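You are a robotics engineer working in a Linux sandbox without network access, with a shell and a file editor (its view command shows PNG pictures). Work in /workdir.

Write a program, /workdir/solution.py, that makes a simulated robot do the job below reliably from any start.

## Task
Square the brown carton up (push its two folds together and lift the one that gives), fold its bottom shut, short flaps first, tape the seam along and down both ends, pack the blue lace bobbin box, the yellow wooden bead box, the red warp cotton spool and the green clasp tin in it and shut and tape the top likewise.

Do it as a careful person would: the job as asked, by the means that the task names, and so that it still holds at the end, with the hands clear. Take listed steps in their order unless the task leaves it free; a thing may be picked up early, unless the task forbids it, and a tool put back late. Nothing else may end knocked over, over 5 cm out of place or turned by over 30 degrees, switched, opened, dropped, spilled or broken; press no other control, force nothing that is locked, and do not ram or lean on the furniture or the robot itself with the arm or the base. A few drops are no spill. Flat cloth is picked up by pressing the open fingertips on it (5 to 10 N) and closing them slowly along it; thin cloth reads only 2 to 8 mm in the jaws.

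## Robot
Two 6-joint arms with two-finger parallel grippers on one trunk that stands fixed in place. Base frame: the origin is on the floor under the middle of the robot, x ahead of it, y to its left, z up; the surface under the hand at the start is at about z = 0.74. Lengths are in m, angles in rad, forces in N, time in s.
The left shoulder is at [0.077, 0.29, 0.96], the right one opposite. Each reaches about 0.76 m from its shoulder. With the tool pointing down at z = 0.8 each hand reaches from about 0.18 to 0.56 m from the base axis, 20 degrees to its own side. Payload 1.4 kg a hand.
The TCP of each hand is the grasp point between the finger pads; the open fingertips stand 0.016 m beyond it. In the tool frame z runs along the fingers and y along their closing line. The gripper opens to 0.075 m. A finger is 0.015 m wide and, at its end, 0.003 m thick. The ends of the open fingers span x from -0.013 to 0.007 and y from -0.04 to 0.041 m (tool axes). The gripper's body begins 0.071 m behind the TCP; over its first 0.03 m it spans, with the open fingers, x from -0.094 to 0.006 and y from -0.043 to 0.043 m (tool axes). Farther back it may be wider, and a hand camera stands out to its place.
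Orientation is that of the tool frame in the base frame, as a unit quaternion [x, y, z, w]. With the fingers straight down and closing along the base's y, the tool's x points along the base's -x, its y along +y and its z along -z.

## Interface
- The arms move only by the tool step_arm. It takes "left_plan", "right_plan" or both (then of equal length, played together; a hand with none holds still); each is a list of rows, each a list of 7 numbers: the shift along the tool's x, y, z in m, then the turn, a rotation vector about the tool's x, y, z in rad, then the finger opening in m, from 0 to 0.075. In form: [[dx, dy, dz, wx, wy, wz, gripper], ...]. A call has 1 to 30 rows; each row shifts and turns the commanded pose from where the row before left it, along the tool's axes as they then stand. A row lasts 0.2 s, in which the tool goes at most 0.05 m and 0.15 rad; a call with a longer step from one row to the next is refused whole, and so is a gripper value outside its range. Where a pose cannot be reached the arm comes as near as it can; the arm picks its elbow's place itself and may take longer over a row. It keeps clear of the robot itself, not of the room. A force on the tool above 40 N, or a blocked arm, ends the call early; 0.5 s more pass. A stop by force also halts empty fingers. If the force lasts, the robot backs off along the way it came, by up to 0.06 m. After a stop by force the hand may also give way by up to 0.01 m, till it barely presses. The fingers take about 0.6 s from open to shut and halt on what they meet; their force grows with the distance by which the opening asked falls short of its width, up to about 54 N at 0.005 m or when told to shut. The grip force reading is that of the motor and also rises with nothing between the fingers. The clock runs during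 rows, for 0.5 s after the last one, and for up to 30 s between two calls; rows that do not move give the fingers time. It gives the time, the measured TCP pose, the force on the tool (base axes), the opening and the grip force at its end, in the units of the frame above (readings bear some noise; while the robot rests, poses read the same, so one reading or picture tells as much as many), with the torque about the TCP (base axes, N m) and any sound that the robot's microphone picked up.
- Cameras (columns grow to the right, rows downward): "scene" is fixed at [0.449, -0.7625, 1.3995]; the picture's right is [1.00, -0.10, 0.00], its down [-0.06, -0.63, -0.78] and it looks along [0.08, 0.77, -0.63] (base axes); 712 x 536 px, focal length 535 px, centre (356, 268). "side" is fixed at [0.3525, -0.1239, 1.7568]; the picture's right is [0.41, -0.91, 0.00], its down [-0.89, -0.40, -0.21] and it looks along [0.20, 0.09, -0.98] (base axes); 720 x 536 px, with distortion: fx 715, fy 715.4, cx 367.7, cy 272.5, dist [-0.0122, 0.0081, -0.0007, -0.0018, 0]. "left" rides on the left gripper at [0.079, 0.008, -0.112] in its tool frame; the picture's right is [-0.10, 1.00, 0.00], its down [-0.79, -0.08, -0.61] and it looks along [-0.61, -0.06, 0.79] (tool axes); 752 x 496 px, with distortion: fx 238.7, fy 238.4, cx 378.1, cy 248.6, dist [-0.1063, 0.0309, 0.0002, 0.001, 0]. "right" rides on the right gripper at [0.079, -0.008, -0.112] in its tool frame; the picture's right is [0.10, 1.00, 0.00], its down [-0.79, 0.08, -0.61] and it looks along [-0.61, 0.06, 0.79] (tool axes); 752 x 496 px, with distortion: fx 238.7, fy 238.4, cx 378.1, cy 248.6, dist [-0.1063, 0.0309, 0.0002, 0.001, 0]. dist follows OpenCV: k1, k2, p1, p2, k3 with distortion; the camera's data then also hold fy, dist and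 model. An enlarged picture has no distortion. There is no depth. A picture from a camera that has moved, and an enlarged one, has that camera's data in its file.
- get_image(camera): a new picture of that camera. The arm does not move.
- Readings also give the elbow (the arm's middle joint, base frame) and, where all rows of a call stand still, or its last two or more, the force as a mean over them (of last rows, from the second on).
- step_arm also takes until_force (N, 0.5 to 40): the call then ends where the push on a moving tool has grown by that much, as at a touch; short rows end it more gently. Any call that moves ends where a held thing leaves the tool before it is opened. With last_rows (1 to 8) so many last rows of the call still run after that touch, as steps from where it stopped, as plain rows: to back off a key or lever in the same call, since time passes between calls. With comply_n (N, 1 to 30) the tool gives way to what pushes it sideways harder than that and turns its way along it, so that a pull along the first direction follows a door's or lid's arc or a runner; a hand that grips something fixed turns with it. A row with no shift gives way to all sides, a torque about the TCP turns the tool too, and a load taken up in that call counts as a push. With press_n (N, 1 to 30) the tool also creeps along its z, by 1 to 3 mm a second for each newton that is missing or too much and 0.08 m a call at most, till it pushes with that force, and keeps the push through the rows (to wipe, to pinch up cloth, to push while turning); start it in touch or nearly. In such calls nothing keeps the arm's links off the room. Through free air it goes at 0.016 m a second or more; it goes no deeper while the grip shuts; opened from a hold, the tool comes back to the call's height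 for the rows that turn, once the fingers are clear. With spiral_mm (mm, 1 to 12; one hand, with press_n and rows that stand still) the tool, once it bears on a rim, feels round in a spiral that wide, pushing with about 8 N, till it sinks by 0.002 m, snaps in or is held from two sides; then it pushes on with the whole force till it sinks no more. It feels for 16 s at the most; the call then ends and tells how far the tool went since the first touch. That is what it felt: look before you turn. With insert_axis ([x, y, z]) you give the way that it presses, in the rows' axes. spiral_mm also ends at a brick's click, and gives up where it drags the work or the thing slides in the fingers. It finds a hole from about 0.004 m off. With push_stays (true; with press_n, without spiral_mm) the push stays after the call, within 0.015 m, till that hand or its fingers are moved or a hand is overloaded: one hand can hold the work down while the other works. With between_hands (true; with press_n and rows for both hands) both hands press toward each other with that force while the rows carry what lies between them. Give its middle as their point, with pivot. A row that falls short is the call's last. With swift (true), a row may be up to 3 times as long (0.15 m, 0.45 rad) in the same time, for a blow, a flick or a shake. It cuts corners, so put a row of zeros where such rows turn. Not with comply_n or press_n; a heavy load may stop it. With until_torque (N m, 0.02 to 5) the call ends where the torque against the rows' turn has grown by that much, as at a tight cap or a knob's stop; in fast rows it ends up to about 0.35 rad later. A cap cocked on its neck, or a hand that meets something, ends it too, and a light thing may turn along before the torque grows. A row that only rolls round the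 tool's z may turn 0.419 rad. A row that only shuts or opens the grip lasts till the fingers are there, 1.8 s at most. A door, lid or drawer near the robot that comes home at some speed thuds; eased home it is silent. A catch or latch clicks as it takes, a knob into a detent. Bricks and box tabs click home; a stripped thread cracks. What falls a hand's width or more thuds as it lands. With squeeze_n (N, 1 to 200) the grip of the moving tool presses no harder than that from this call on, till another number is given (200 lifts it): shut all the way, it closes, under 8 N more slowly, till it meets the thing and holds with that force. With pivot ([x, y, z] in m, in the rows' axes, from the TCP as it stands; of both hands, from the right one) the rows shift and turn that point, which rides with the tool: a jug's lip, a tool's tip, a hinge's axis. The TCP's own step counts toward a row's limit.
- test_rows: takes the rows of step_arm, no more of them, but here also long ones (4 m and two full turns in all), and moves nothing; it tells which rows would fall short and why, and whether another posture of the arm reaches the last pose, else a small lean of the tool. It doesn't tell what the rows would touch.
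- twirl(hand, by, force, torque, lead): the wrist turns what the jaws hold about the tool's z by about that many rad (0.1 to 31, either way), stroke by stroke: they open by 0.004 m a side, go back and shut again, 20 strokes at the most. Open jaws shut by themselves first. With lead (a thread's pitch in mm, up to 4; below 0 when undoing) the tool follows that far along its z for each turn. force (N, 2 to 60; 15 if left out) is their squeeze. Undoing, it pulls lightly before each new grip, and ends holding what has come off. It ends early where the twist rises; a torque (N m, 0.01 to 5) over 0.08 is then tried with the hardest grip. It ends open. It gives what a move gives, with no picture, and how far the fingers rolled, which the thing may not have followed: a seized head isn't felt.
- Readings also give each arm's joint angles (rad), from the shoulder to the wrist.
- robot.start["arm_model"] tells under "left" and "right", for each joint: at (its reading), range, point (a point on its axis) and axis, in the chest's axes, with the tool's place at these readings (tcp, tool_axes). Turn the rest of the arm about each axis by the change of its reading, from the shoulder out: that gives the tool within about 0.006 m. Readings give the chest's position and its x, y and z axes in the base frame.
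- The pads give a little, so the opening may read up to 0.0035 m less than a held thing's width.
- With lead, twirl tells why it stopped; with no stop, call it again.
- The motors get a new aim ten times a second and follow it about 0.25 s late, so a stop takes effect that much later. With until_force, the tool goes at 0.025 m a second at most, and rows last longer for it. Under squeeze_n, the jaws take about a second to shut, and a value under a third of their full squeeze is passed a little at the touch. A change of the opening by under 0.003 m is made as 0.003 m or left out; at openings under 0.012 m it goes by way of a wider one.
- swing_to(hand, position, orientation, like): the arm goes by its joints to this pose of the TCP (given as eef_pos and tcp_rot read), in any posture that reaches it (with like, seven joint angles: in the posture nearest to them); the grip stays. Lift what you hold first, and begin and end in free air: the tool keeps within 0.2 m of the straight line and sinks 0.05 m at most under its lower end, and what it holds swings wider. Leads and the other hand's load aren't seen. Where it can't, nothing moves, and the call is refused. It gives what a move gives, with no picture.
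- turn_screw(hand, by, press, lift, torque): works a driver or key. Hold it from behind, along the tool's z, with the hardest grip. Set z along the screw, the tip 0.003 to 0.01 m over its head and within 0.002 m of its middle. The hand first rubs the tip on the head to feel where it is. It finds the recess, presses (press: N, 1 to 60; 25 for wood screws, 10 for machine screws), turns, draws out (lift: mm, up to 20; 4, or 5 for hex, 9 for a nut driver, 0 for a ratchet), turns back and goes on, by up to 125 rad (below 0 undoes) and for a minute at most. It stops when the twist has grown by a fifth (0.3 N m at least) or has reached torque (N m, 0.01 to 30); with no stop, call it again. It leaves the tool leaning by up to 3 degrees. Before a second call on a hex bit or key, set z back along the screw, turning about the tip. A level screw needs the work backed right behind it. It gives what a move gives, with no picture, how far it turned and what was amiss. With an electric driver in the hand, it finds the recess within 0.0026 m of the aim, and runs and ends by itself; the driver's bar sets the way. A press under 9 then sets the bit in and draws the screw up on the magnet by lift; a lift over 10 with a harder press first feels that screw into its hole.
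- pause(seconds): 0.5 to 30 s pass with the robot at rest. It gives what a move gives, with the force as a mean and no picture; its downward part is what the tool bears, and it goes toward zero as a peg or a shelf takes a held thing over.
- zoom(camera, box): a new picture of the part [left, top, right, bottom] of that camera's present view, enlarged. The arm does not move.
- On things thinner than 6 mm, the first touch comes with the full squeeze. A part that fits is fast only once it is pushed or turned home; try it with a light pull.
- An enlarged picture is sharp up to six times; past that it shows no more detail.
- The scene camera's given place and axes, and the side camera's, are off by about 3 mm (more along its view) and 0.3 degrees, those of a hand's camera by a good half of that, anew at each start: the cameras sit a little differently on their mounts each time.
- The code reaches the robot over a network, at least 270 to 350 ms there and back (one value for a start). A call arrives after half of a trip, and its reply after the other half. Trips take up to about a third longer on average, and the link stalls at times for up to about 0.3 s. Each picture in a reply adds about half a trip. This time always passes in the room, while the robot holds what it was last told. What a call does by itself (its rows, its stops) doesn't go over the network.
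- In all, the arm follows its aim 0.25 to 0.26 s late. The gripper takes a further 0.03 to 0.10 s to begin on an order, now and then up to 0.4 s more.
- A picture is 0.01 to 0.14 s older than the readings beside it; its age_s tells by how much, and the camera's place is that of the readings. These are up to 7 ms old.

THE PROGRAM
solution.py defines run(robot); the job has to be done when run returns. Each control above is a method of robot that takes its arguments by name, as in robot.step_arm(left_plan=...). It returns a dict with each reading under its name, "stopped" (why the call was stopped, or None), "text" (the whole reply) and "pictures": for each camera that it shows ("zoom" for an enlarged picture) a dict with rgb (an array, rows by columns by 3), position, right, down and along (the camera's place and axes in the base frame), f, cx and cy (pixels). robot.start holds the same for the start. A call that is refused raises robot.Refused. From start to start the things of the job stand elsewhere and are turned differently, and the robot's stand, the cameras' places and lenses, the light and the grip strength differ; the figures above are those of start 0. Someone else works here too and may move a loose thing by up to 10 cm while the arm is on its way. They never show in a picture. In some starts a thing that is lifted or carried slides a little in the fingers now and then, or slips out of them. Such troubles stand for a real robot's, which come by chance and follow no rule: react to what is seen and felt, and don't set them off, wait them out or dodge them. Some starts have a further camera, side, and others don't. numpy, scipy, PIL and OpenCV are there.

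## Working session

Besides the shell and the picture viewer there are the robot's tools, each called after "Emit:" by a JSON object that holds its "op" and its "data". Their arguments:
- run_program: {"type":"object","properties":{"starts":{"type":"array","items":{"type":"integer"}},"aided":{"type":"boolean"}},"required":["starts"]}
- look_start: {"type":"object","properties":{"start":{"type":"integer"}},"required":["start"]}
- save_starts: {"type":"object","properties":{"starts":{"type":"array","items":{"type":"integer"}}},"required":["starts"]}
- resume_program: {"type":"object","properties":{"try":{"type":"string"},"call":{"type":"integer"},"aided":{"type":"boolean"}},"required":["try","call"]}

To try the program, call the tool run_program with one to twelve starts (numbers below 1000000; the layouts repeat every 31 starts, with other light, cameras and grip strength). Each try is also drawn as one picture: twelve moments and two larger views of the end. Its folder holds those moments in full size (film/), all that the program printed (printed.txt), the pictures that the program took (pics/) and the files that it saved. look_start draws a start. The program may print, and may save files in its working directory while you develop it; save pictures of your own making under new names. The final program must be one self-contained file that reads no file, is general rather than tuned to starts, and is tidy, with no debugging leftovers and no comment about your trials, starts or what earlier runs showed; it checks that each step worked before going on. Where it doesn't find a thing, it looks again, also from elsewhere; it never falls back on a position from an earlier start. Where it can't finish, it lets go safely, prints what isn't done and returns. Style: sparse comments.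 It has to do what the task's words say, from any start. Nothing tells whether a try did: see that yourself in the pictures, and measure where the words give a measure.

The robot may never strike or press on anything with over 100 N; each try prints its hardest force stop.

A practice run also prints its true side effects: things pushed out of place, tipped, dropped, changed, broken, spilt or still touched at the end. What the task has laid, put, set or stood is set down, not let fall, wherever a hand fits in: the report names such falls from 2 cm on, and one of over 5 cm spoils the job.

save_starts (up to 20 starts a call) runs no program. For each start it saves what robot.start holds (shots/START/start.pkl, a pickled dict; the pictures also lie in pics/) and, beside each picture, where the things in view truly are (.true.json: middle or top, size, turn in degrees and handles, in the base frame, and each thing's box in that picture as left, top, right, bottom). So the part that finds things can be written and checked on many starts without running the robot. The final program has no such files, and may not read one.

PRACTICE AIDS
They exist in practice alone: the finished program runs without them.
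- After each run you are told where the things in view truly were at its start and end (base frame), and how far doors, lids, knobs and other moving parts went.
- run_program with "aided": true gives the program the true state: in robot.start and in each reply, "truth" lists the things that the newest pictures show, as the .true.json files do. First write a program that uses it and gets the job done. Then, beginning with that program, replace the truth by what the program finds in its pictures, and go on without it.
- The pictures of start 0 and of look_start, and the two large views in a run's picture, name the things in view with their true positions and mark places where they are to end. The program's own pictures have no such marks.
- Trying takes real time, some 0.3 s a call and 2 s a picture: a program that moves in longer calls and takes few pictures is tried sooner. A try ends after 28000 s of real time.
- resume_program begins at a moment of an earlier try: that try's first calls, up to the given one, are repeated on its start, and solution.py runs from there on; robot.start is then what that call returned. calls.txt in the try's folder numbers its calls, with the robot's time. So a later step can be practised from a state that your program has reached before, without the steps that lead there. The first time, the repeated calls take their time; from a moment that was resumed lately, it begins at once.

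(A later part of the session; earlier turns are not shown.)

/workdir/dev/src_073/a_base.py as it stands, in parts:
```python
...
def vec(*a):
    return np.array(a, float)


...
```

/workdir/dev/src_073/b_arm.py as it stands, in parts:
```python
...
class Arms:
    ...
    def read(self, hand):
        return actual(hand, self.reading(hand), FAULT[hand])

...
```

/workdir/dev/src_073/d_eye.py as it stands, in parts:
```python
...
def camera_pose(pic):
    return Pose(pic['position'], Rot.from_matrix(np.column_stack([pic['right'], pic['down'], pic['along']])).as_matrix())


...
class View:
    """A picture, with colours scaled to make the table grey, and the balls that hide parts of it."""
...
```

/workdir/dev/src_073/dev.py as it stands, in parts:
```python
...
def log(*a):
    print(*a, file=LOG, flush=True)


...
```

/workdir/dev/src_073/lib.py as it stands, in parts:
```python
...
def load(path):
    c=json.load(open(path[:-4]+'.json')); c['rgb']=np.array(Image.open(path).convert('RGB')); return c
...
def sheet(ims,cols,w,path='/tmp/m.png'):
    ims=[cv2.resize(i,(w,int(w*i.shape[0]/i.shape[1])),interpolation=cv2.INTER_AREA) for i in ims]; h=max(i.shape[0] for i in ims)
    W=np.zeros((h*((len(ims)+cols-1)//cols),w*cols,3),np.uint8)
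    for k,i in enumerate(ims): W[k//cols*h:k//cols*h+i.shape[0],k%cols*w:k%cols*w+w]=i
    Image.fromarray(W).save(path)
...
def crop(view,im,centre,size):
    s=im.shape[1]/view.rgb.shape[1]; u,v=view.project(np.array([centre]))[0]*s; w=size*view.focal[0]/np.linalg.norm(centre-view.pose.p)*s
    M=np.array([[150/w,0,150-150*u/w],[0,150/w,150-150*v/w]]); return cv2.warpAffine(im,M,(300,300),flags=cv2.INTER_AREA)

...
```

```bash
cd /workdir; awk '/STEP 9 /,/STEP 11 /' runs/073_start41/log.txt | cut -c1-200 | head -70; ls runs/073_start41 | head -40
```

```text
==== STEP 9 pack the blue lace bobbin box t 544.2
#318 t545 l [376 17 974] e[1 1 -1|0 0 0] F[3 -1 1] o75.0 
#318 t545 r [293 -258 986] e[-1 -3 -0|-0 -0 0] F[0 -1 0] o74.5 
   carton [ 0.4405 -0.1886  0.1252] [  7.   0.   2.  -3.   1. -49. -45.  87.  87.  95.  95.] 0.73
   TRUE  [ 0.4465 -0.183   0.791 ] 7 bb=90 bt=1 bw=93 fb=90 ft=-0 lb=93 lt=-47 lw=87 rb=90 rt=-46 rw=87
   plan left blue lace bobbin box [-0. -0.  0.  0.] [0.0533 0.015 ] 0.02
   plan right blue lace bobbin box [35.  6. 12.  2.] [0.0593 0.0089] 0.93
#323 t556 r [351 -290 972] e[-0 -0 0|-0 -1 1] F[2 1 0] o74.5 
#324 t559 l [416 156 834] e[1 0 -2|-0 -0 -0] F[-5 2 1] o53.0 
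   spot blue lace bobbin box [0.4178 0.1552 2.7353] [0.4168 0.1559 2.7362] 0.83 80 ([0.423, 0.158, 0.754], -23.0, 0)
#326 t561 l [413 158 796] e[-1 1 -0|-0 -0 -0] F[-1 0 1] o53.0 
#327 t563 l [415 155 762] e[0 -1 1|-0 -0 -0] F[-1 0 2] o53.0 
#328 t565 l [415 156 761] e[0 -1 -0|-0 0 -0] F[0 -1 1] o39.5 
#329 t567 l [414 157 824] e[0 -0 -2|0 0 -0] F[-0 0 -2] o26.0 ['stopped in row 3 (left hand): the held thing left the tool; the commanded pose is now the measured one']
!!SETBACK pack the blue lace bobbin box slipped from the fingers
#330 t568 l [414 157 824] e[0 0 -0|0 0 0] F[-0 0 0] o34.1 
#331 t570 l [416 157 903] e[0 0 -0|0 0 -0] F[-2 1 -2] o34.1 
#333 t572 r [350 -290 971] e[-0 0 -0|0 0 -0] F[0 -0 -0] o74.5 
#334 t574 r [325 -290 1043] e[0 1 -2|-0 0 0] F[-0 -1 -2] o74.5 
#336 t577 l [374 17 973] e[-0 1 -2|1 0 1] F[3 -3 2] o75.0 
#336 t577 r [292 -256 986] e[-1 -1 -0|-0 0 -0] F[0 -2 0] o74.5 
   carton [ 0.4402 -0.1888  0.1253] [  7.   0.   2.  -3.   1. -49. -45.  87.  87.  95.  95.] 0.73
   TRUE  [ 0.4465 -0.183   0.791 ] 7 bb=90 bt=1 bw=93 fb=90 ft=-0 lb=93 lt=-47 lw=87 rb=90 rt=-46 rw=87
#341 t582 l [352 288 971] e[1 -2 -0|-0 -0 -0] F[3 -0 1] o75.0 
#342 t585 r [445 -215 962] e[1 -1 1|0 -0 -1] F[-4 -2 -2] o74.5 
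   carton [ 0.4401 -0.1875  0.1238] [  7.   0.   2.  -2.   2. -48. -46.  87.  87.  95.  95.] 0.74
   packed blue lace bobbin box [-0.0004  0.0584  0.0553] 0.26 33 ([0.424, 0.159, 0.754], -23.0, 0)
#347 t594 r [350 -289 970] e[-1 0 -2|0 1 0] F[2 -0 1] o74.5 
#348 t596 l [338 221 991] e[-2 1 -0|-0 0 0] F[2 0 2] o75.0 
   spots [(array([0.41, 0.15]), np.float64(0.27))]
   find blue lace bobbin box [0.4192 0.1559 2.7288] 0.82 110
   plan left blue lace bobbin box [ 0. -0.  0.  1.] [0.0629 0.015 ] 0.02
   plan right blue lace bobbin box [38.  6. 12. -3.] [0.0604 0.008 ] 0.95
#353 t607 l [415 156 837] e[-1 -1 1|-0 -0 0] F[-1 0 1] o63.1 
   spot blue lace bobbin box [0.4192 0.1559 2.7288] [0.4171 0.155  2.7265] 0.84 80 ([0.424, 0.159, 0.754], -23.0, 0)
#355 t608 l [414 157 799] e[0 0 3|-0 0 0] F[0 0 2] o63.1 
#356 t610 l [415 157 760] e[1 1 1|-0 0 0] F[-3 0 2] o63.1 
#357 t613 l [415 158 760] e[0 2 1|-0 0 0] F[-1 -0 1] o39.6 
#358 t614 l [415 157 824] e[0 1 -2|-0 0 0] F[1 0 -3] o39.6 
#359 t616 l [402 53 826] e[-0 -2 -0|-0 -0 -0] F[-5 3 -1] o39.6 
#360 t618 l [402 52 775] e[0 -2 2|-0 -0 -0] F[0 0 0] o39.6 
#361 t619 l [402 54 762] e[-0 -1 2|-0 -0 -0] F[-0 -0 1] o39.6 
#362 t621 l [402 53 762] e[-0 -1 2|-0 -0 -0] F[-1 -1 2] o62.7 
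#363 t622 l [402 55 836] e[0 0 -0|0 -0 -0] F[5 -3 -2] o62.7 
   spot blue lace bobbin box [0.405  0.055  0.1545] [0.4045 0.0551 0.1482] 0.87 84 ([0.41, 0.057, 0.754], 9.0, 0)
#365 t625 l [351 289 972] e[-0 -1 0|0 0 0] F[2 0 2] o62.7 
   pack blue lace bobbin box [-58.   7.  -6.   2.] [0.0105 0.0679 0.0074 0.0123] 0.3
#366 t633 r [394 53 842] e[-3 -1 2|1 -0 0] F[-7 -6 -1] o63.4 
   spot blue lace bobbin box [0.4045 0.0551 0.1482] [0.4056 0.0545 0.1531] 0.85 81 ([0.41, 0.057, 0.754], 9.0, 0)
#368 t635 r [401 53 803] e[-2 -1 3|1 -0 -0] F[-0 0 1] o63.4 
#369 t636 r [406 54 765] e[-2 -1 2|0 0 -0] F[-3 -4 1] o63.4 
#370 t639 r [407 55 765] e[-0 -0 2|0 -0 0] F[-1 -3 1] o39.3 
#371 t641 r [406 53 853] e[-1 -1 -2|-0 0 0] F[1 1 -2] o39.3 
#372 t646 r [443 -174 968] e[0 -0 0|-0 1 -0] F[4 2 1] o39.3 
   carton [ 0.4395 -0.1877  0.1228] [  7.   0.   3.  -3.   3. -48. -46.  87.  87.  95.  95.] 0.79
#377 t650 r [443 -176 825] e[0 -2 2|-0 0 -0] F[2 0 0] o39.3 
#378 t652 r [443 -175 788] e[0 -1 1|-0 0 -0] F[-2 -0 0] o39.3 
   lowering [ 0.0002 -0.0013  0.0006]
#379 t654 r [442 -173 774] e[-1 -1 1|-0 0 -0] F[0 -0 4] o39.3 
#380 t655 r [443 -173 774] e[1 -0 1|-0 -0 -0] F[-1 -1 1] o46.3 
#381 t657 r [438 -180 811] e[-0 -1 -2|-0 -0 -0] F[-1 2 -2] o46.3 
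#382 t658 r [414 -180 822] e[2 1 -0|-0 -0 0] F[0 0 -1] o0.0 
#383 t660 r [412 -182 776] e[0 -0 2|-0 -0 0] F[-1 -0 2] o0.0 
#384 t664 r [438 -178 821] e[2 0 -1|0 -0 0] F[1 0 -2] o0.0 
#385 t666 r [442 -172 967] e[-0 2 -2|0 0 0] F[-2 -2 -2] o0.0 
#386 t668 r [442 -173 967] e[-0 1 -1|0 -0 0] F[2 0 0] o75.0 
   carton [ 0.4395 -0.1882  0.1229] [  7.   0.   3.  -2.   3. -48. -46.  87.  87.  95.  95.] 0.78
   packed blue lace bobbin box [0.0457 0.0108 1.5666] 0.85 89 ([0.488, -0.168, 0.76], 97.0, 0)
#391 t671 r [442 -173 967] e[-0 1 -1|0 -0 0] F[2 1 0] o75.0 
== MARK s9 call 391
calls.txt
ck_s0.txt
ck_s1.txt
ck_s10.txt
ck_s11.txt
ck_s12.txt
ck_s13.txt
ck_s14.txt
ck_s15.txt
ck_s2.txt
ck_s3.txt
ck_s4.txt
ck_s5.txt
ck_s6.txt
ck_s7.txt
ck_s8.txt
ck_s9.txt
film
film.png
log.txt
pics
printed.txt
rec.pkl
solution.py
views.pkl
```

```bash
cd /workdir; awk '/STEP 10 /,/STEP 11 /' runs/073_start41/log.txt | cut -c1-200 | head -50
```

```text
==== STEP 10 pack the yellow wooden bead box t 670.8
#392 t674 l [372 19 975] e[-2 2 -0|0 0 1] F[-0 -1 0] o74.6 
#392 t674 r [291 -257 985] e[-1 -2 -1|-0 0 0] F[1 2 2] o75.0 
   carton [ 0.4402 -0.1887  0.1251] [  7.   0.   2.  -3.   1. -49. -45.  87.  87.  95.  95.] 0.73
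   TRUE  [ 0.4465 -0.183   0.791 ] 7 bb=90 bt=0 bw=93 fb=90 ft=-0 lb=90 lt=-47 lw=87 rb=90 rt=-46 rw=87
   plan left yellow wooden bead box [-0.  0.  0. -0.] [0.0657 0.018 ] 0.0
   plan right yellow wooden bead box [-28. -23.   2. 156.] [0.0737 0.0084] 8.23
#397 t684 r [352 -290 971] e[1 -1 -0|0 -0 0] F[-3 0 -2] o75.0 
#398 t687 l [466 249 841] e[-0 -1 0|-0 -0 -0] F[-6 0 0] o65.7 
   spot yellow wooden bead box [ 0.4689  0.25   -0.004 ] [ 0.4683  0.2514 -0.0027] 0.88 74 ([0.475, 0.253, 0.758], 0.0, 0)
#400 t689 l [464 250 803] e[-1 -1 2|-0 -0 -0] F[-0 -1 2] o65.7 
#401 t691 l [464 252 765] e[-2 -1 1|-0 -0 -0] F[-2 0 1] o65.7 
#402 t693 l [464 252 764] e[-2 0 -0|-0 -0 0] F[-4 -1 1] o49.4 
#403 t695 l [464 253 831] e[-2 2 -0|-0 0 0] F[-3 1 -1] o39.6 ['stopped in row 3 (left hand): the held thing left the tool; the commanded pose is now the measured one']
!!SETBACK pack the yellow wooden bead box slipped from the fingers
#404 t696 l [464 253 831] e[0 -0 -0|-0 -0 -0] F[-0 -0 -0] o47.7 
#405 t698 l [464 254 908] e[-1 1 -3|-0 0 0] F[0 0 -2] o47.7 
#407 t700 r [352 -290 971] e[-1 0 -1|-0 0 0] F[1 1 1] o75.0 
#408 t702 r [325 -293 1042] e[-2 -1 -3|-0 -0 -0] F[-1 0 -2] o75.0 
#410 t706 l [374 18 974] e[-1 2 -1|0 1 1] F[4 -2 0] o74.7 
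#410 t706 r [292 -255 985] e[-1 0 -1|-0 1 -0] F[1 -1 2] o75.0 
   carton [ 0.4403 -0.1885  0.126 ] [  7.   0.   2.  -3.   0. -49. -45.  87.  87.  95.  95.] 0.74
   TRUE  [ 0.4465 -0.183   0.791 ] 7 bb=90 bt=0 bw=93 fb=90 ft=-0 lb=90 lt=-47 lw=87 rb=90 rt=-46 rw=87
#415 t711 l [351 290 975] e[0 1 3|-0 -0 -0] F[3 1 1] o74.7 
#416 t714 r [445 -213 969] e[2 -0 -0|0 -0 -0] F[-5 -2 -2] o75.0 
   carton [ 0.4397 -0.1877  0.1227] [  7.   0.   2.  -2.   2. -48. -46.  87.  87.  95.  95.] 0.74
   packed yellow wooden bead box [0.06   0.0196 1.6001] 0.62 29 ([0.476, 0.258, 0.758], 5.0, 0)
#421 t720 r [445 -213 969] e[2 -0 -0|0 -0 -0] F[-3 -1 -1] o75.0 
== MARK s10 call 421
==== STEP 11 pack the red warp cotton spool t 719.8
```

View /workdir/runs/073_start41/film.png

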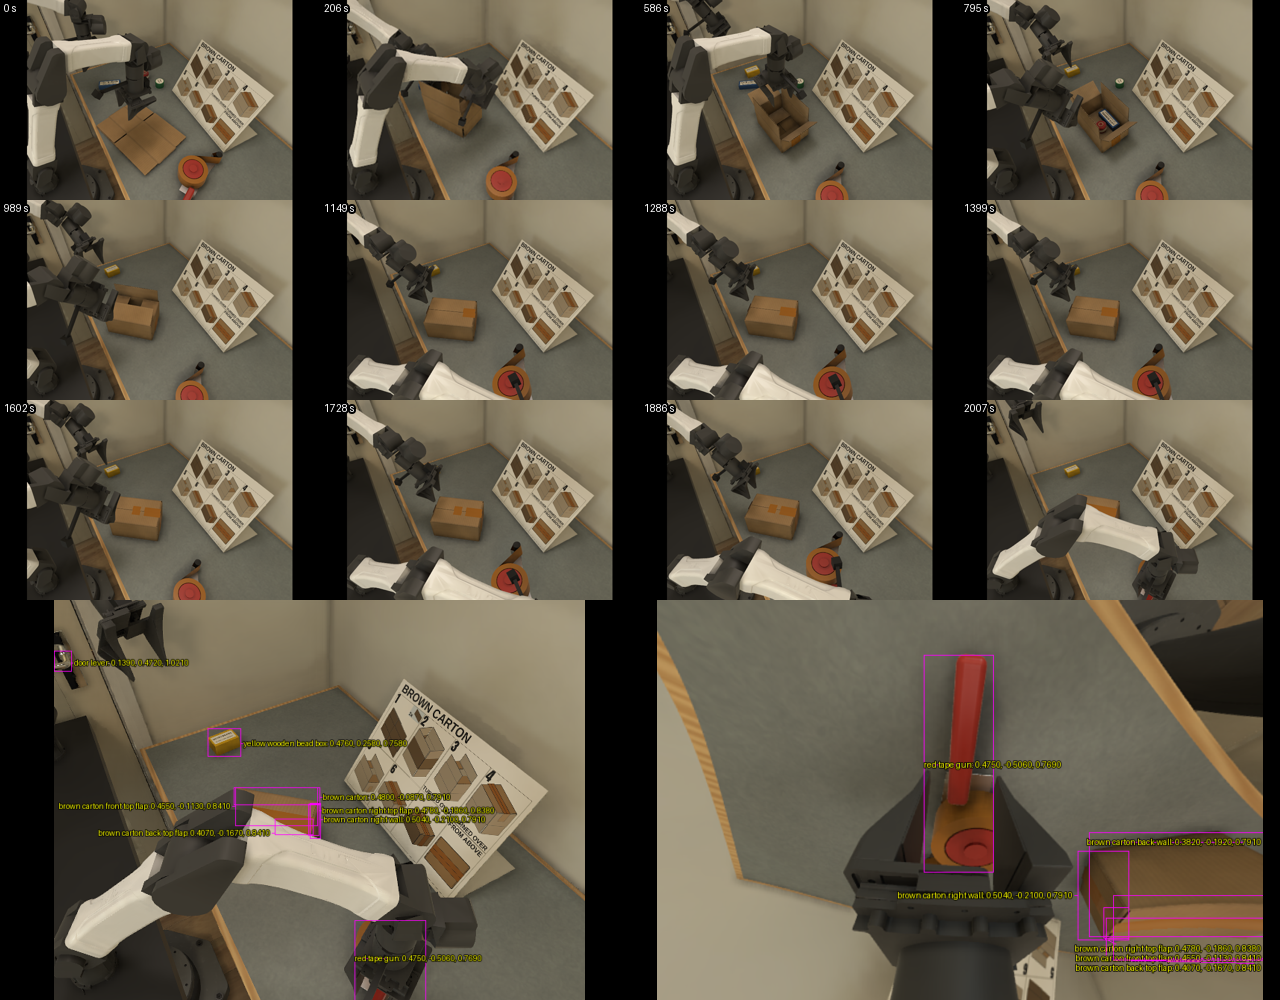

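```bash
cd /workdir; awk '/STEP 14 /,/STEP 15 /' runs/073_start41/log.txt | cut -c1-220 | head -62; ls runs/073_start41/film
```

```text
==== STEP 14 tape the top t 1022.4
#597 t1024 l [345 51 976] e[-1 -0 1|-0 0 0] F[-2 -1 -1] o74.5 
#597 t1024 r [273 -235 986] e[0 0 0|0 -0 -0] F[1 1 2] o74.7 
   carton [ 0.4112 -0.1531  0.913 ] [52. -0.  1. 45. 53. 89. 88. 87. 87. 95. 95.] 0.87
   TRUE  [ 0.4175 -0.148   0.791 ] 52 bb=90 bt=53 bw=91 fb=90 ft=45 lb=90 lt=90 lw=89 rb=90 rt=88 rw=89
#602 t1030 r [419 -685 829] e[-1 0 -1|-0 -0 0] F[-5 7 -0] o49.7 
   spot gun [ 0.4352 -0.6076  1.2082] [ 0.4374 -0.5955  1.1872] 0.73 100 ([0.442, -0.587, 0.769], 67.0, 0)
#604 t1032 r [426 -659 794] e[-1 -1 0|-0 -0 0] F[-4 8 2] o49.7 
#605 t1034 r [433 -646 764] e[-1 -2 2|-0 -0 -0] F[-1 1 3] o49.7 
#606 t1035 r [433 -644 767] e[-1 1 5|1 -0 -0] F[-2 2 6] o22.0 
#608 t1038 r [428 -651 901] e[-4 -8 -11|-2 2 0] F[-2 4 -6] o21.8 
   seat 0.972 22093.0
#610 t1040 l [343 -101 940] e[-0 -0 2|0 -0 -0] F[-2 5 -1] o59.5 
   carton [ 0.4124 -0.1532  0.9141] [52. -0.  1. 44. 53. 89. 88. 87. 87. 95. 95.] 0.82
#615 t1044 l [342 -101 905] e[-1 -0 3|0 -0 -0] F[-0 0 2] o59.5 
#616 t1047 l [341 -96 859] e[17 -18 22|-5 -4 1] F[-2 2 17] o59.0 
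#617 t1053 r [557 -293 998] e[-6 -1 -10|-0 3 -1] F[1 -1 -2] o21.8 
   seat 0.967 21992.5
#619 t1059 l [340 -97 859] e[8 -12 17|-4 -3 0] F[-5 8 16] o59.2 ['heard: rip']
#619 t1059 r [532 -235 977] e[29 -23 -2|-9 -11 -2] F[3 -4 -6] o21.8 
   roller [   6. -110.  -58.] lean -1 side 1 yaw -1
#620 t1062 r [532 -233 1021] e[29 -22 -3|-9 -11 -3] F[5 -4 -6] o21.8 ['heard: snap, rip, rip']
#621 t1067 l [339 -97 858] e[18 -22 24|-6 -5 1] F[-1 3 18] o59.2 ['heard: rip, rip']
#621 t1067 r [434 -162 1049] e[7 -2 5|-0 -2 0] F[4 -1 3] o21.8 
   roller [ -2. -24.  11.] lean 10 side -0 yaw -0
#622 t1069 l [340 -98 885] e[0 -1 -2|0 0 -0] F[2 -2 -1] o59.5 
#623 t1072 l [409 -76 886] e[0 0 1|-0 -1 0] F[-2 0 2] o0.0 
#624 t1074 l [408 -74 854] e[1 -15 24|-6 -0 -2] F[-3 3 14] o0.0 
#625 t1081 r [240 -15 1018] e[-5 -3 -10|-1 3 1] F[1 -0 -2] o21.8 ['heard: snap']
#626 t1084 r [199 17 960] e[-3 1 -7|1 2 1] F[-0 -0 -2] o21.8 
#627 t1087 r [211 8 916] e[-9 12 -7|5 5 3] F[-3 2 -2] o21.8 ['heard: rip']
   roller [ -2. 115. -59.] lean 58 side -0 yaw 0
#628 t1089 r [244 -15 952] e[-11 12 -8|5 5 3] F[-5 1 -4] o21.8 ['heard: snap, rip, snap']
#629 t1093 l [408 -37 932] e[2 -1 -3|0 0 1] F[1 -1 -2] o0.0 
#629 t1093 r [287 -50 1099] e[-5 -5 -13|-2 2 0] F[-0 -2 -8] o21.8 
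#630 t1096 l [351 288 972] e[-1 -1 1|-0 -0 0] F[2 -1 1] o0.0 
#631 t1102 r [429 -652 875] e[-3 -8 -7|-3 1 1] F[3 -6 -4] o21.8 
#632 t1104 r [429 -653 794] e[-4 -8 -8|-3 1 1] F[-5 6 -4] o21.8 
#633 t1105 r [429 -647 774] e[-5 -2 0|-1 1 -0] F[1 -4 0] o21.8 
#634 t1107 r [431 -641 768] e[-2 4 7|2 1 -1] F[1 -5 8] o21.8 
#635 t1108 r [432 -644 764] e[-1 1 3|1 0 -0] F[-4 5 2] o49.9 
#636 t1110 r [420 -676 830] e[-0 -3 0|-0 0 0] F[-4 7 1] o49.8 
#637 t1115 l [345 53 975] e[-1 1 -0|0 0 0] F[0 1 1] o74.6 
#637 t1115 r [270 -237 986] e[-2 -1 0|0 1 -0] F[2 1 2] o74.7 
   carton [ 0.4117 -0.1539  0.9146] [52. -0.  1. 88. 88. 89. 86. 87. 87. 95. 95.] 0.84
   TRUE  [ 0.4185 -0.149   0.791 ] 52 bb=90 bt=90 bw=91 fb=90 ft=90 lb=90 lt=90 lw=89 rb=90 rt=90 rw=89
#642 t1120 r [479 -367 913] e[-0 -1 -0|-1 -0 -0] F[-0 2 0] o74.7 
   taped [0.0082 0.36   0.2088]
!!SETBACK seal the tape does not cover the seam and both ends
#644 t1122 l [345 53 974] e[0 0 0|-0 0 0] F[0 -1 1] o74.6 
#645 t1123 l [331 97 1033] e[1 3 -2|-0 0 0] F[-1 0 -4] o74.6 
#647 t1125 r [478 -367 912] e[-1 0 -1|0 0 -0] F[3 -1 1] o74.7 
#648 t1127 r [463 -414 967] e[-3 -1 -1|0 1 -0] F[3 -4 0] o74.7 
#650 t1131 l [345 51 977] e[-1 1 2|0 -0 -0] F[1 0 1] o74.6 
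#650 t1131 r [272 -236 985] e[-1 -0 -1|0 0 0] F[0 -0 1] o74.7 
   carton [ 0.4119 -0.1539  0.9145] [52. -0.  1. 87. 86. 89. 84. 87. 87. 95. 95.] 0.84
   TRUE  [ 0.4185 -0.149   0.791 ] 52 bb=90 bt=90 bw=91 fb=90 ft=90 lb=90 lt=90 lw=89 rb=90 rt=90 rw=89
#655 t1138 r [420 -676 828] e[-0 -3 -2|-1 0 0] F[-4 7 0] o49.8 
   spot gun [ 0.4374 -0.5955  1.1872] [ 0.4368 -0.5915  1.1898] 0.72 101 ([0.441, -0.583, 0.769], 67.0, 0)
#657 t1140 r [427 -656 792] e[-0 -1 -2|-0 -0 0] F[1 -4 1] o49.8 
#658 t1141 r [434 -643 764] e[1 -3 1|-0 -0 0] F[-4 6 1] o49.8 
#659 t1143 r [433 -640 767] e[-0 0 4|1 -0 -0] F[2 -3 4] o21.8 
00_0s.png
01_206s.png
02_586s.png
03_795s.png
04_989s.png
05_1149s.png
06_1288s.png
07_1399s.png
08_1602s.png
09_1728s.png
10_1886s.png
11_2007s.png
```

```bash
cd /workdir; cat > dev/sounds.py <<'E'
import sys,re,glob
for tag in sys.argv[1:]:
    for d in sorted(glob.glob(f'/workdir/runs/{tag}*')):
        L=open(d+'/log.txt').read().split('\n'); out=[]; cur=None; seats=[]
        for l in L:
            if l.startswith('   seat'): seats.append(l.split()[1]); 
            if l.startswith('   seat') and cur is None: cur=[]
            if cur is not None:
                m=re.search(r"heard: ([^']*)",l)
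                if m: cur.append(''.join(w[0] for w in m[1].split(', ')))
                if l.startswith('   roller'): cur.append('|')
                if l.startswith('   taped') or 'SETBACK' in l:
                    print(d[-11:],seats,' '.join(cur),l.strip()[:70]); cur=None; seats=[]
E
python3 dev/sounds.py 073
```

```text
073_start16 ['0.997', '0.993'] | r rrr | rrr r | s taped [0.4019 0.4541 0.2758]
073_start16 ['0.997', '0.993'] r | sr rr | rrr rsr | s taped [0.4088 0.3737 0.248 ]
073_start25 ['0.998', '0.994'] | r rrr | rrr r | s taped [0.4216 0.4456 0.2392]
073_start25 ['0.998', '0.993'] r | srr rrr | rrr rrsr | s taped [0.402  0.3944 0.1828]
073_start26 ['0.997', '0.992'] | r rr | rrrr r | s taped [0.3633 0.5133 0.3374]
073_start26 ['0.998', '0.972'] r | rsr rr | r rrr rsr | s taped [0.3569 0.4826 0.3167]
073_start27 ['0.996', '0.997'] | r rr | rrrr r | s taped [0.4351 0.4887 0.2919]
073_start27 ['0.997', '0.991'] r | sr rrr | rrr rsr | s taped [0.4341 0.4105 0.2769]
073_start28 ['0.951', '0.948'] | rr | s | taped [0.0347 0.0051 0.0356]
073_start28 ['0.997', '0.996'] | rr rrr | rsr | s taped [0.0178 0.0075 0.24  ]
073_start28 ['0.96', '0.795']  !!SETBACK seal the tape gun has slid in the fingers
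073_start28 ['0.986', '0.981'] | r rrr | rrr | s taped [0.4193 0.0065 0.2553]
073_start28 ['0.959', '0.905']  !!SETBACK seal the tape gun has slid in the fingers
073_start28 ['0.991', '0.945'] | r rrr | rrr rr | s taped [0.4227 0.493  0.218 ]
073_start28 ['0.977', '0.832']  !!SETBACK seal the tape gun has slid in the fingers
073_start28 ['0.994', '0.987'] r | srr rrr | rrr rsr | s taped [0.3994 0.4745 0.2011]
073_start29 ['0.998', '0.994'] | r rrr | rrrr r | s taped [0.4093 0.4661 0.2471]
073_start29 ['0.996', '0.992'] r | rsr rr | rrrr rsr | s taped [0.3882 0.4229 0.2429]
073_start30 ['0.998', '0.99'] | r rr | rrrr r | s taped [0.4051 0.4727 0.3054]
073_start30 ['0.993', '0.99'] r | sr rrr | rrr rrsr | s taped [0.4111 0.3706 0.234 ]
073_start35 ['0.997', '0.994'] | rr rr | rrr r | s taped [0.4292 0.4877 0.2536]
073_start35 ['0.996', '0.995'] r | rsr rrr | rrrr rrsr | rrs taped [0.4201 0.4964 0.2755]
073_start37 ['0.996', '0.994'] | r rr | r rrr r | s taped [0.4151 0.4563 0.2428]
073_start37 ['0.996', '0.993'] r | sr rrr | rrr rsr | r s taped [0.3982 0.4101 0.1933]
073_start41 ['0.946', '0.944'] | r rr | rrr r | s taped [0.414 0.458 0.258]
073_start41 ['0.972', '0.967'] r | srr rr | s r | srs taped [0.0082 0.36   0.2088]
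073_start41 ['0.996', '0.995'] r | srr r | s | taped [-0.0002  0.364   0.186 ]
073_start41 ['0.993', '0.987'] r | srr r | s | taped [0.008  0.4146 0.2161]
073_start41 ['0.969', '0.964'] r | srr r | srs | taped [0.0144 0.4126 0.1961]
073_start41 ['0.997', '0.992'] r | srr r | s | rs taped [0.0039 0.406  0.192 ]
073_start41 ['0.995', '0.99'] r | srr r | s | r s taped [0.0124 0.3761 0.1919]
073_start41 ['0.991', '0.983'] r | srr r | s | taped [0.0118 0.3747 0.1788]
073_start41 ['0.996', '0.992'] rr | sr rrr | rrr rrsr | r s taped [0.4097 0.4435 0.2404]
073_start54 ['0.995', '0.96'] | r rrr | rrr rr | s taped [0.3968 0.4833 0.2427]
073_start54 ['0.996', '0.991'] r | rsr rrr | rrr rrsr | rs taped [0.3914 0.3715 0.128 ]
```

```bash
cd /workdir; ls runs/073_start25/pics | grep -i zoom; ls runs/073_start25/pics | tail -12; sed -n 80,191p src/dev.py | cut -c1-170
```

```text
207_zoom.json
207_zoom.png
457_zoom.json
457_zoom.png
550_zoom.json
550_zoom.png
546_scene.json
546_scene.png
547_side.json
547_side.png
549_right.json
549_right.png
550_zoom.json
550_zoom.png
553_right.json
553_right.png
562_right.json
562_right.png
        x, y = np.clip(x, w, W - w), np.clip(y, 0.75 * w, H - 0.75 * w)
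        r.zoom(camera=cam, box=[int(x - w), int(y - 0.75 * w), int(x + w), int(y + 0.75 * w)])
    else:
        r.get_image(camera=cam)
    th = getattr(r, 'now', {})
    short = lambda n: ''.join(w[0] for w in n.split()[2:4])
    log(f'   PIC{r.n}', ' '.join(f"{short(n)}={t['now']:.0f}" for n, t in sorted(th.items()) if 'now' in t and 'carton' in n),
        *[f"{n[-6:]}{t['centre']} {t.get('yaw', '')} {t.get('tilt', '')}" for n, t in sorted(th.items()) if n in ('brown carton', 'red tape gun')])
    return th


CAMS = {}


def truth(A):
    t = A.robot.truth
    if 'brown carton left wall' in t and 'brown carton right wall' in t:
        l, r = [vec(*t[f'brown carton {n} wall']['centre']) for n in HANDS]
        short = lambda n: ''.join(w[0] for w in n.split()[2:4])
        log('   TRUE ', (l + r) / 2, round(np.degrees(bearing(l - r)) - 90), ' '.join(f"{short(n)}={x['now']:.0f}" for n, x in sorted(t.items()) if 'now' in x and 'carton


def begin(robot, packed=None):
    """Returns the robot and a dict of saved variables."""
    if packed is None:
        arms = Robot(Proxy(robot))
        for k, c in robot.start['pictures'].items():
            CAMS[k] = {**{a: b for a, b in c.items() if a != 'rgb'}, 'shape': c['rgb'].shape[:2]}
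        return arms, {}
    n, state, cams, truth, saved = loads(zlib.decompress(base64.b64decode(packed)))
    arms = Robot.__new__(Robot)
    arms.carton = None; arms.heard = ''; arms.held = {}; arms.packed = {}; arms.doubts = []; arms.home = None; arms.table = None
    arms.__dict__.update(state); FAULT.update(state['fault'])
    arms.robot, arms.state = Proxy(robot, n), robot.start
    if arms.carton: c = arms.carton; arms.carton = Carton(c.pose, c.skew, c.upper, c.lower)
    arms.robot.truth = truth
    CAMS.update(cams)
    return arms, saved


def dumps(x):
    import io
    class P(pickle.Pickler):
        def persistent_id(self, o):
            if isinstance(o, type) and globals().get(o.__name__) is o:
                return o.__name__
    f = io.BytesIO(); P(f, protocol=2).dump(x)
    return f.getvalue()


def loads(b):
    import io
    class U(pickle.Unpickler):
        def persistent_load(self, name):
            return globals()[name]
    return U(io.BytesIO(b)).load()


def mark(arms, name, **saved):
    if not REC or REC[-1][0] != arms.robot.n:
        arms.move(right=arms.cmd['right'])
    arms.fault = dict(FAULT)
    data = (arms.robot.n, {k: v for k, v in arms.__dict__.items() if k not in ('robot', 'state')}, CAMS, arms.robot.truth, saved)
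    open(f'ck_{name}.txt', 'w').write(base64.b64encode(zlib.compress(dumps(data))).decode())
    pickle.dump(REC, open('rec.pkl', 'wb'))
    log(f'== MARK {name} call {arms.robot.n}')



_view = Robot.view
VIEWS = []


def view(self, camera, pic):
    v = _view(self, camera, pic)
    VIEWS.append((self.robot.n, camera, {k: x for k, x in self.state.items() if k not in ('pictures', 'truth', 'arm_model')},
                  {k: x for k, x in pic.items() if k != 'rgb'}, v.pose.p, v.pose.R, v.balls, dict(self.robot.now)))
    pickle.dump(VIEWS, open('views.pkl', 'wb'))
    return v


Robot.view = view

FAKE = False


def where(A, cam=None, **k):
    G = A.carton.pose.inv() * A.read('right') * WORK_GRIP.inv()
    msg = f"   roller {np.round(G.p * 1000)} lean {np.degrees(np.arctan2(-G.R[1, 0], -G.R[2, 0])):.0f} side {np.degrees(np.arcsin(G.R[0, 0])):.0f} yaw {np.degrees(np.arcs
    if cam:
        th = show(A, cam, **k)
        if 'red tape gun' in th:
            c = A.carton.pose.inv()(th['red tape gun']['centre'])
            msg += f" true-est centre {np.round((c - G((-0.1415, 0.0505, 0))) * 1000)}"
    log(msg)


def true_box(A):
    t = A.robot.now
    g = lambda n: vec(*t[n]['centre']) if n in t else None
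    l, r, f, b = g('brown carton left wall'), g('brown carton right wall'), g('brown carton'), g('brown carton back wall')
    c = (l + r) / 2 if l is not None and r is not None else (f + b) / 2 if b is not None and f is not None else None
    if c is None or f is None:
        return log('   BOX ?', l, r, f, b)
    x = unit(c - f)
    log('   BOX', c, 'roll', round(np.degrees(np.arctan2(-x[2], np.hypot(x[0], x[1])))), 'left', l, 'right', r)


def true_of(A, name):
    t = A.robot.now.get({'gun': 'red tape gun'}.get(name, name))
    return t and (t['centre'], t.get('yaw'), t.get('tilt'))
WATCH = False
```

```bash
cd /workdir; python3 - <<'E'
exec(open('/workdir/src/lib.py').read())
d='/workdir/runs/073_start25/pics/'
ims=[np.array(Image.open(d+f).convert('RGB')) for f in ('550_zoom.png','549_right.png','544_left.png' if os.path.exists(d+'544_left.png') else '547_side.png','547_side.png')]
print(sorted(os.listdir(d))[-24:])
sheet(ims,2,750)
E
```

```text
['517_right.json', '517_right.png', '518_scene.json', '518_scene.png', '519_side.json', '519_side.png', '523_right.json', '523_right.png', '544_left.json', '544_left.png', '545_right.json', '545_right.png', '546_scene.json', '546_scene.png', '547_side.json', '547_side.png', '549_right.json', '549_right.png', '550_zoom.json', '550_zoom.png', '553_right.json', '553_right.png', '562_right.json', '562_right.png']
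```

View /tmp/m.png

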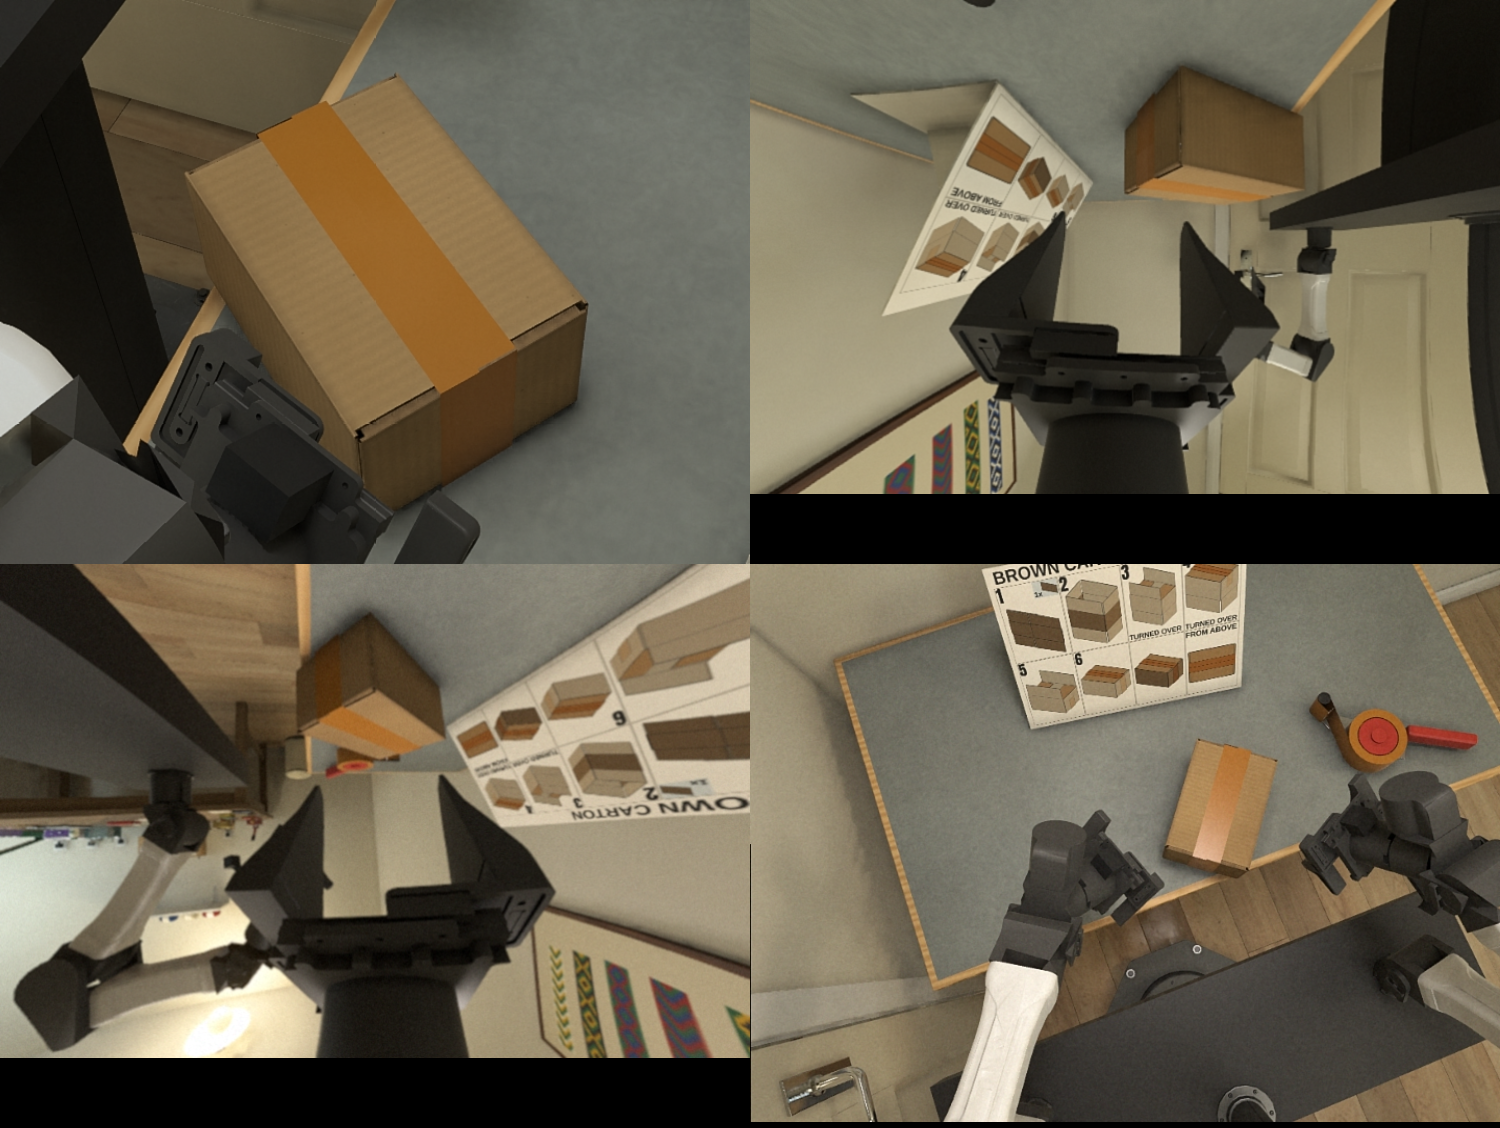

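```bash
cd /workdir; ls runs/073_start41/pics | grep png | awk -F_ '$1>605 && $1<700' | tr '\n' ' '; python3 - <<'E'
exec(open('/workdir/src/lib.py').read())
d='/workdir/runs/073_start41/pics/'
fs=[f for f in sorted(os.listdir(d)) if f.endswith('png') and 636<int(f.split('_')[0])<645]
print(fs)
ims=[np.array(Image.open(d+f).convert('RGB')) for f in fs]
sheet(ims,2,750)
E
```

```text
609_left.png 610_right.png 611_scene.png 612_side.png 614_left.png 615_right.png 616_scene.png 617_side.png 626_left.png 627_right.png 628_scene.png 629_side.png 632_left.png 633_right.png 634_scene.png 635_side.png 637_right.png 641_right.png 643_right.png 645_left.png 646_right.png 647_scene.png 648_side.png 652_right.png 673_left.png 674_right.png 675_scene.png 676_side.png 678_right.png 686_left.png 687_right.png 688_scene.png 689_side.png 691_right.png 695_right.png 697_right.png 699_left.png ['637_right.png', '641_right.png', '643_right.png']
```

View /tmp/m.png

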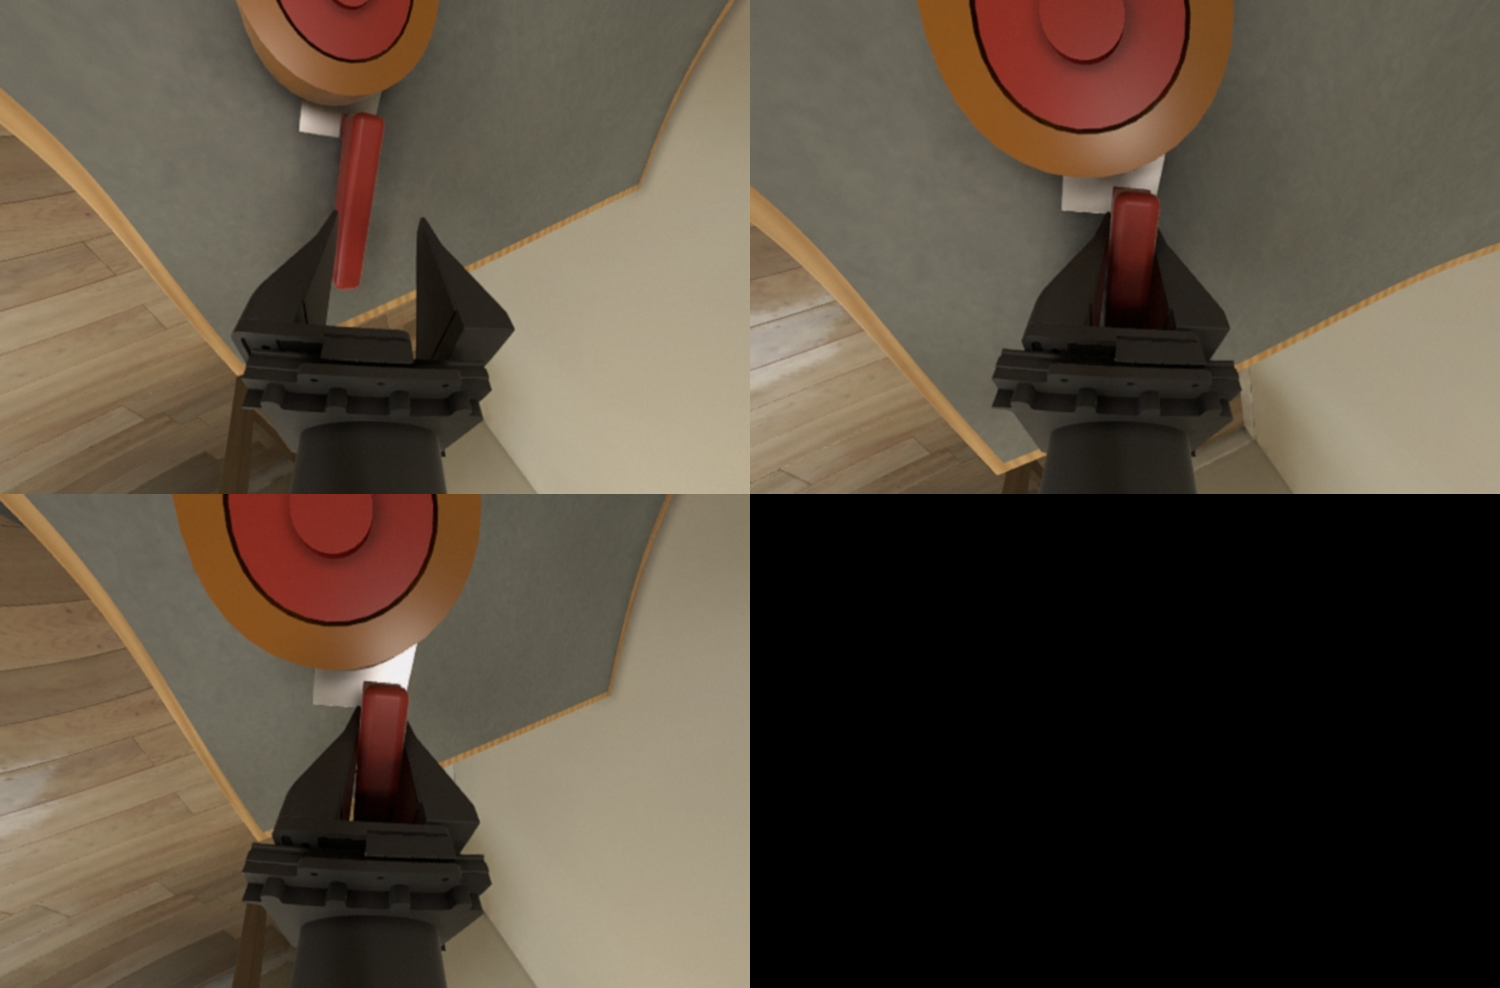

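```bash
cd /workdir; python3 - <<'E'
exec(open('/workdir/src/lib.py').read())
d='/workdir/runs/073_start41/pics/'
fs=sorted([f for f in os.listdir(d) if f.endswith('side.png') and int(f.split('_')[0])>600],key=lambda f:int(f.split('_')[0]))
print(fs)
ims=[]
for f in fs:
    c=load(d+f); v=View(c,camera_pose(c),np.zeros((1,4))+(0,0,5,0.01))
    ims.append(crop(v,c['rgb'],vec(0.415,-0.15,0.84),0.15))
sheet(ims[1::2][:12],6,250)
E
```

```text
['603_side.png', '612_side.png', '617_side.png', '629_side.png', '635_side.png', '648_side.png', '676_side.png', '689_side.png', '702_side.png', '733_side.png', '746_side.png', '751_side.png', '760_side.png', '773_side.png', '804_side.png', '817_side.png', '830_side.png', '861_side.png', '874_side.png', '887_side.png', '914_side.png', '927_side.png', '940_side.png', '968_side.png', '981_side.png', '994_side.png', '1024_side.png', '1037_side.png', '1042_side.png', '1051_side.png', '1075_side.png', '1103_side.png']
```

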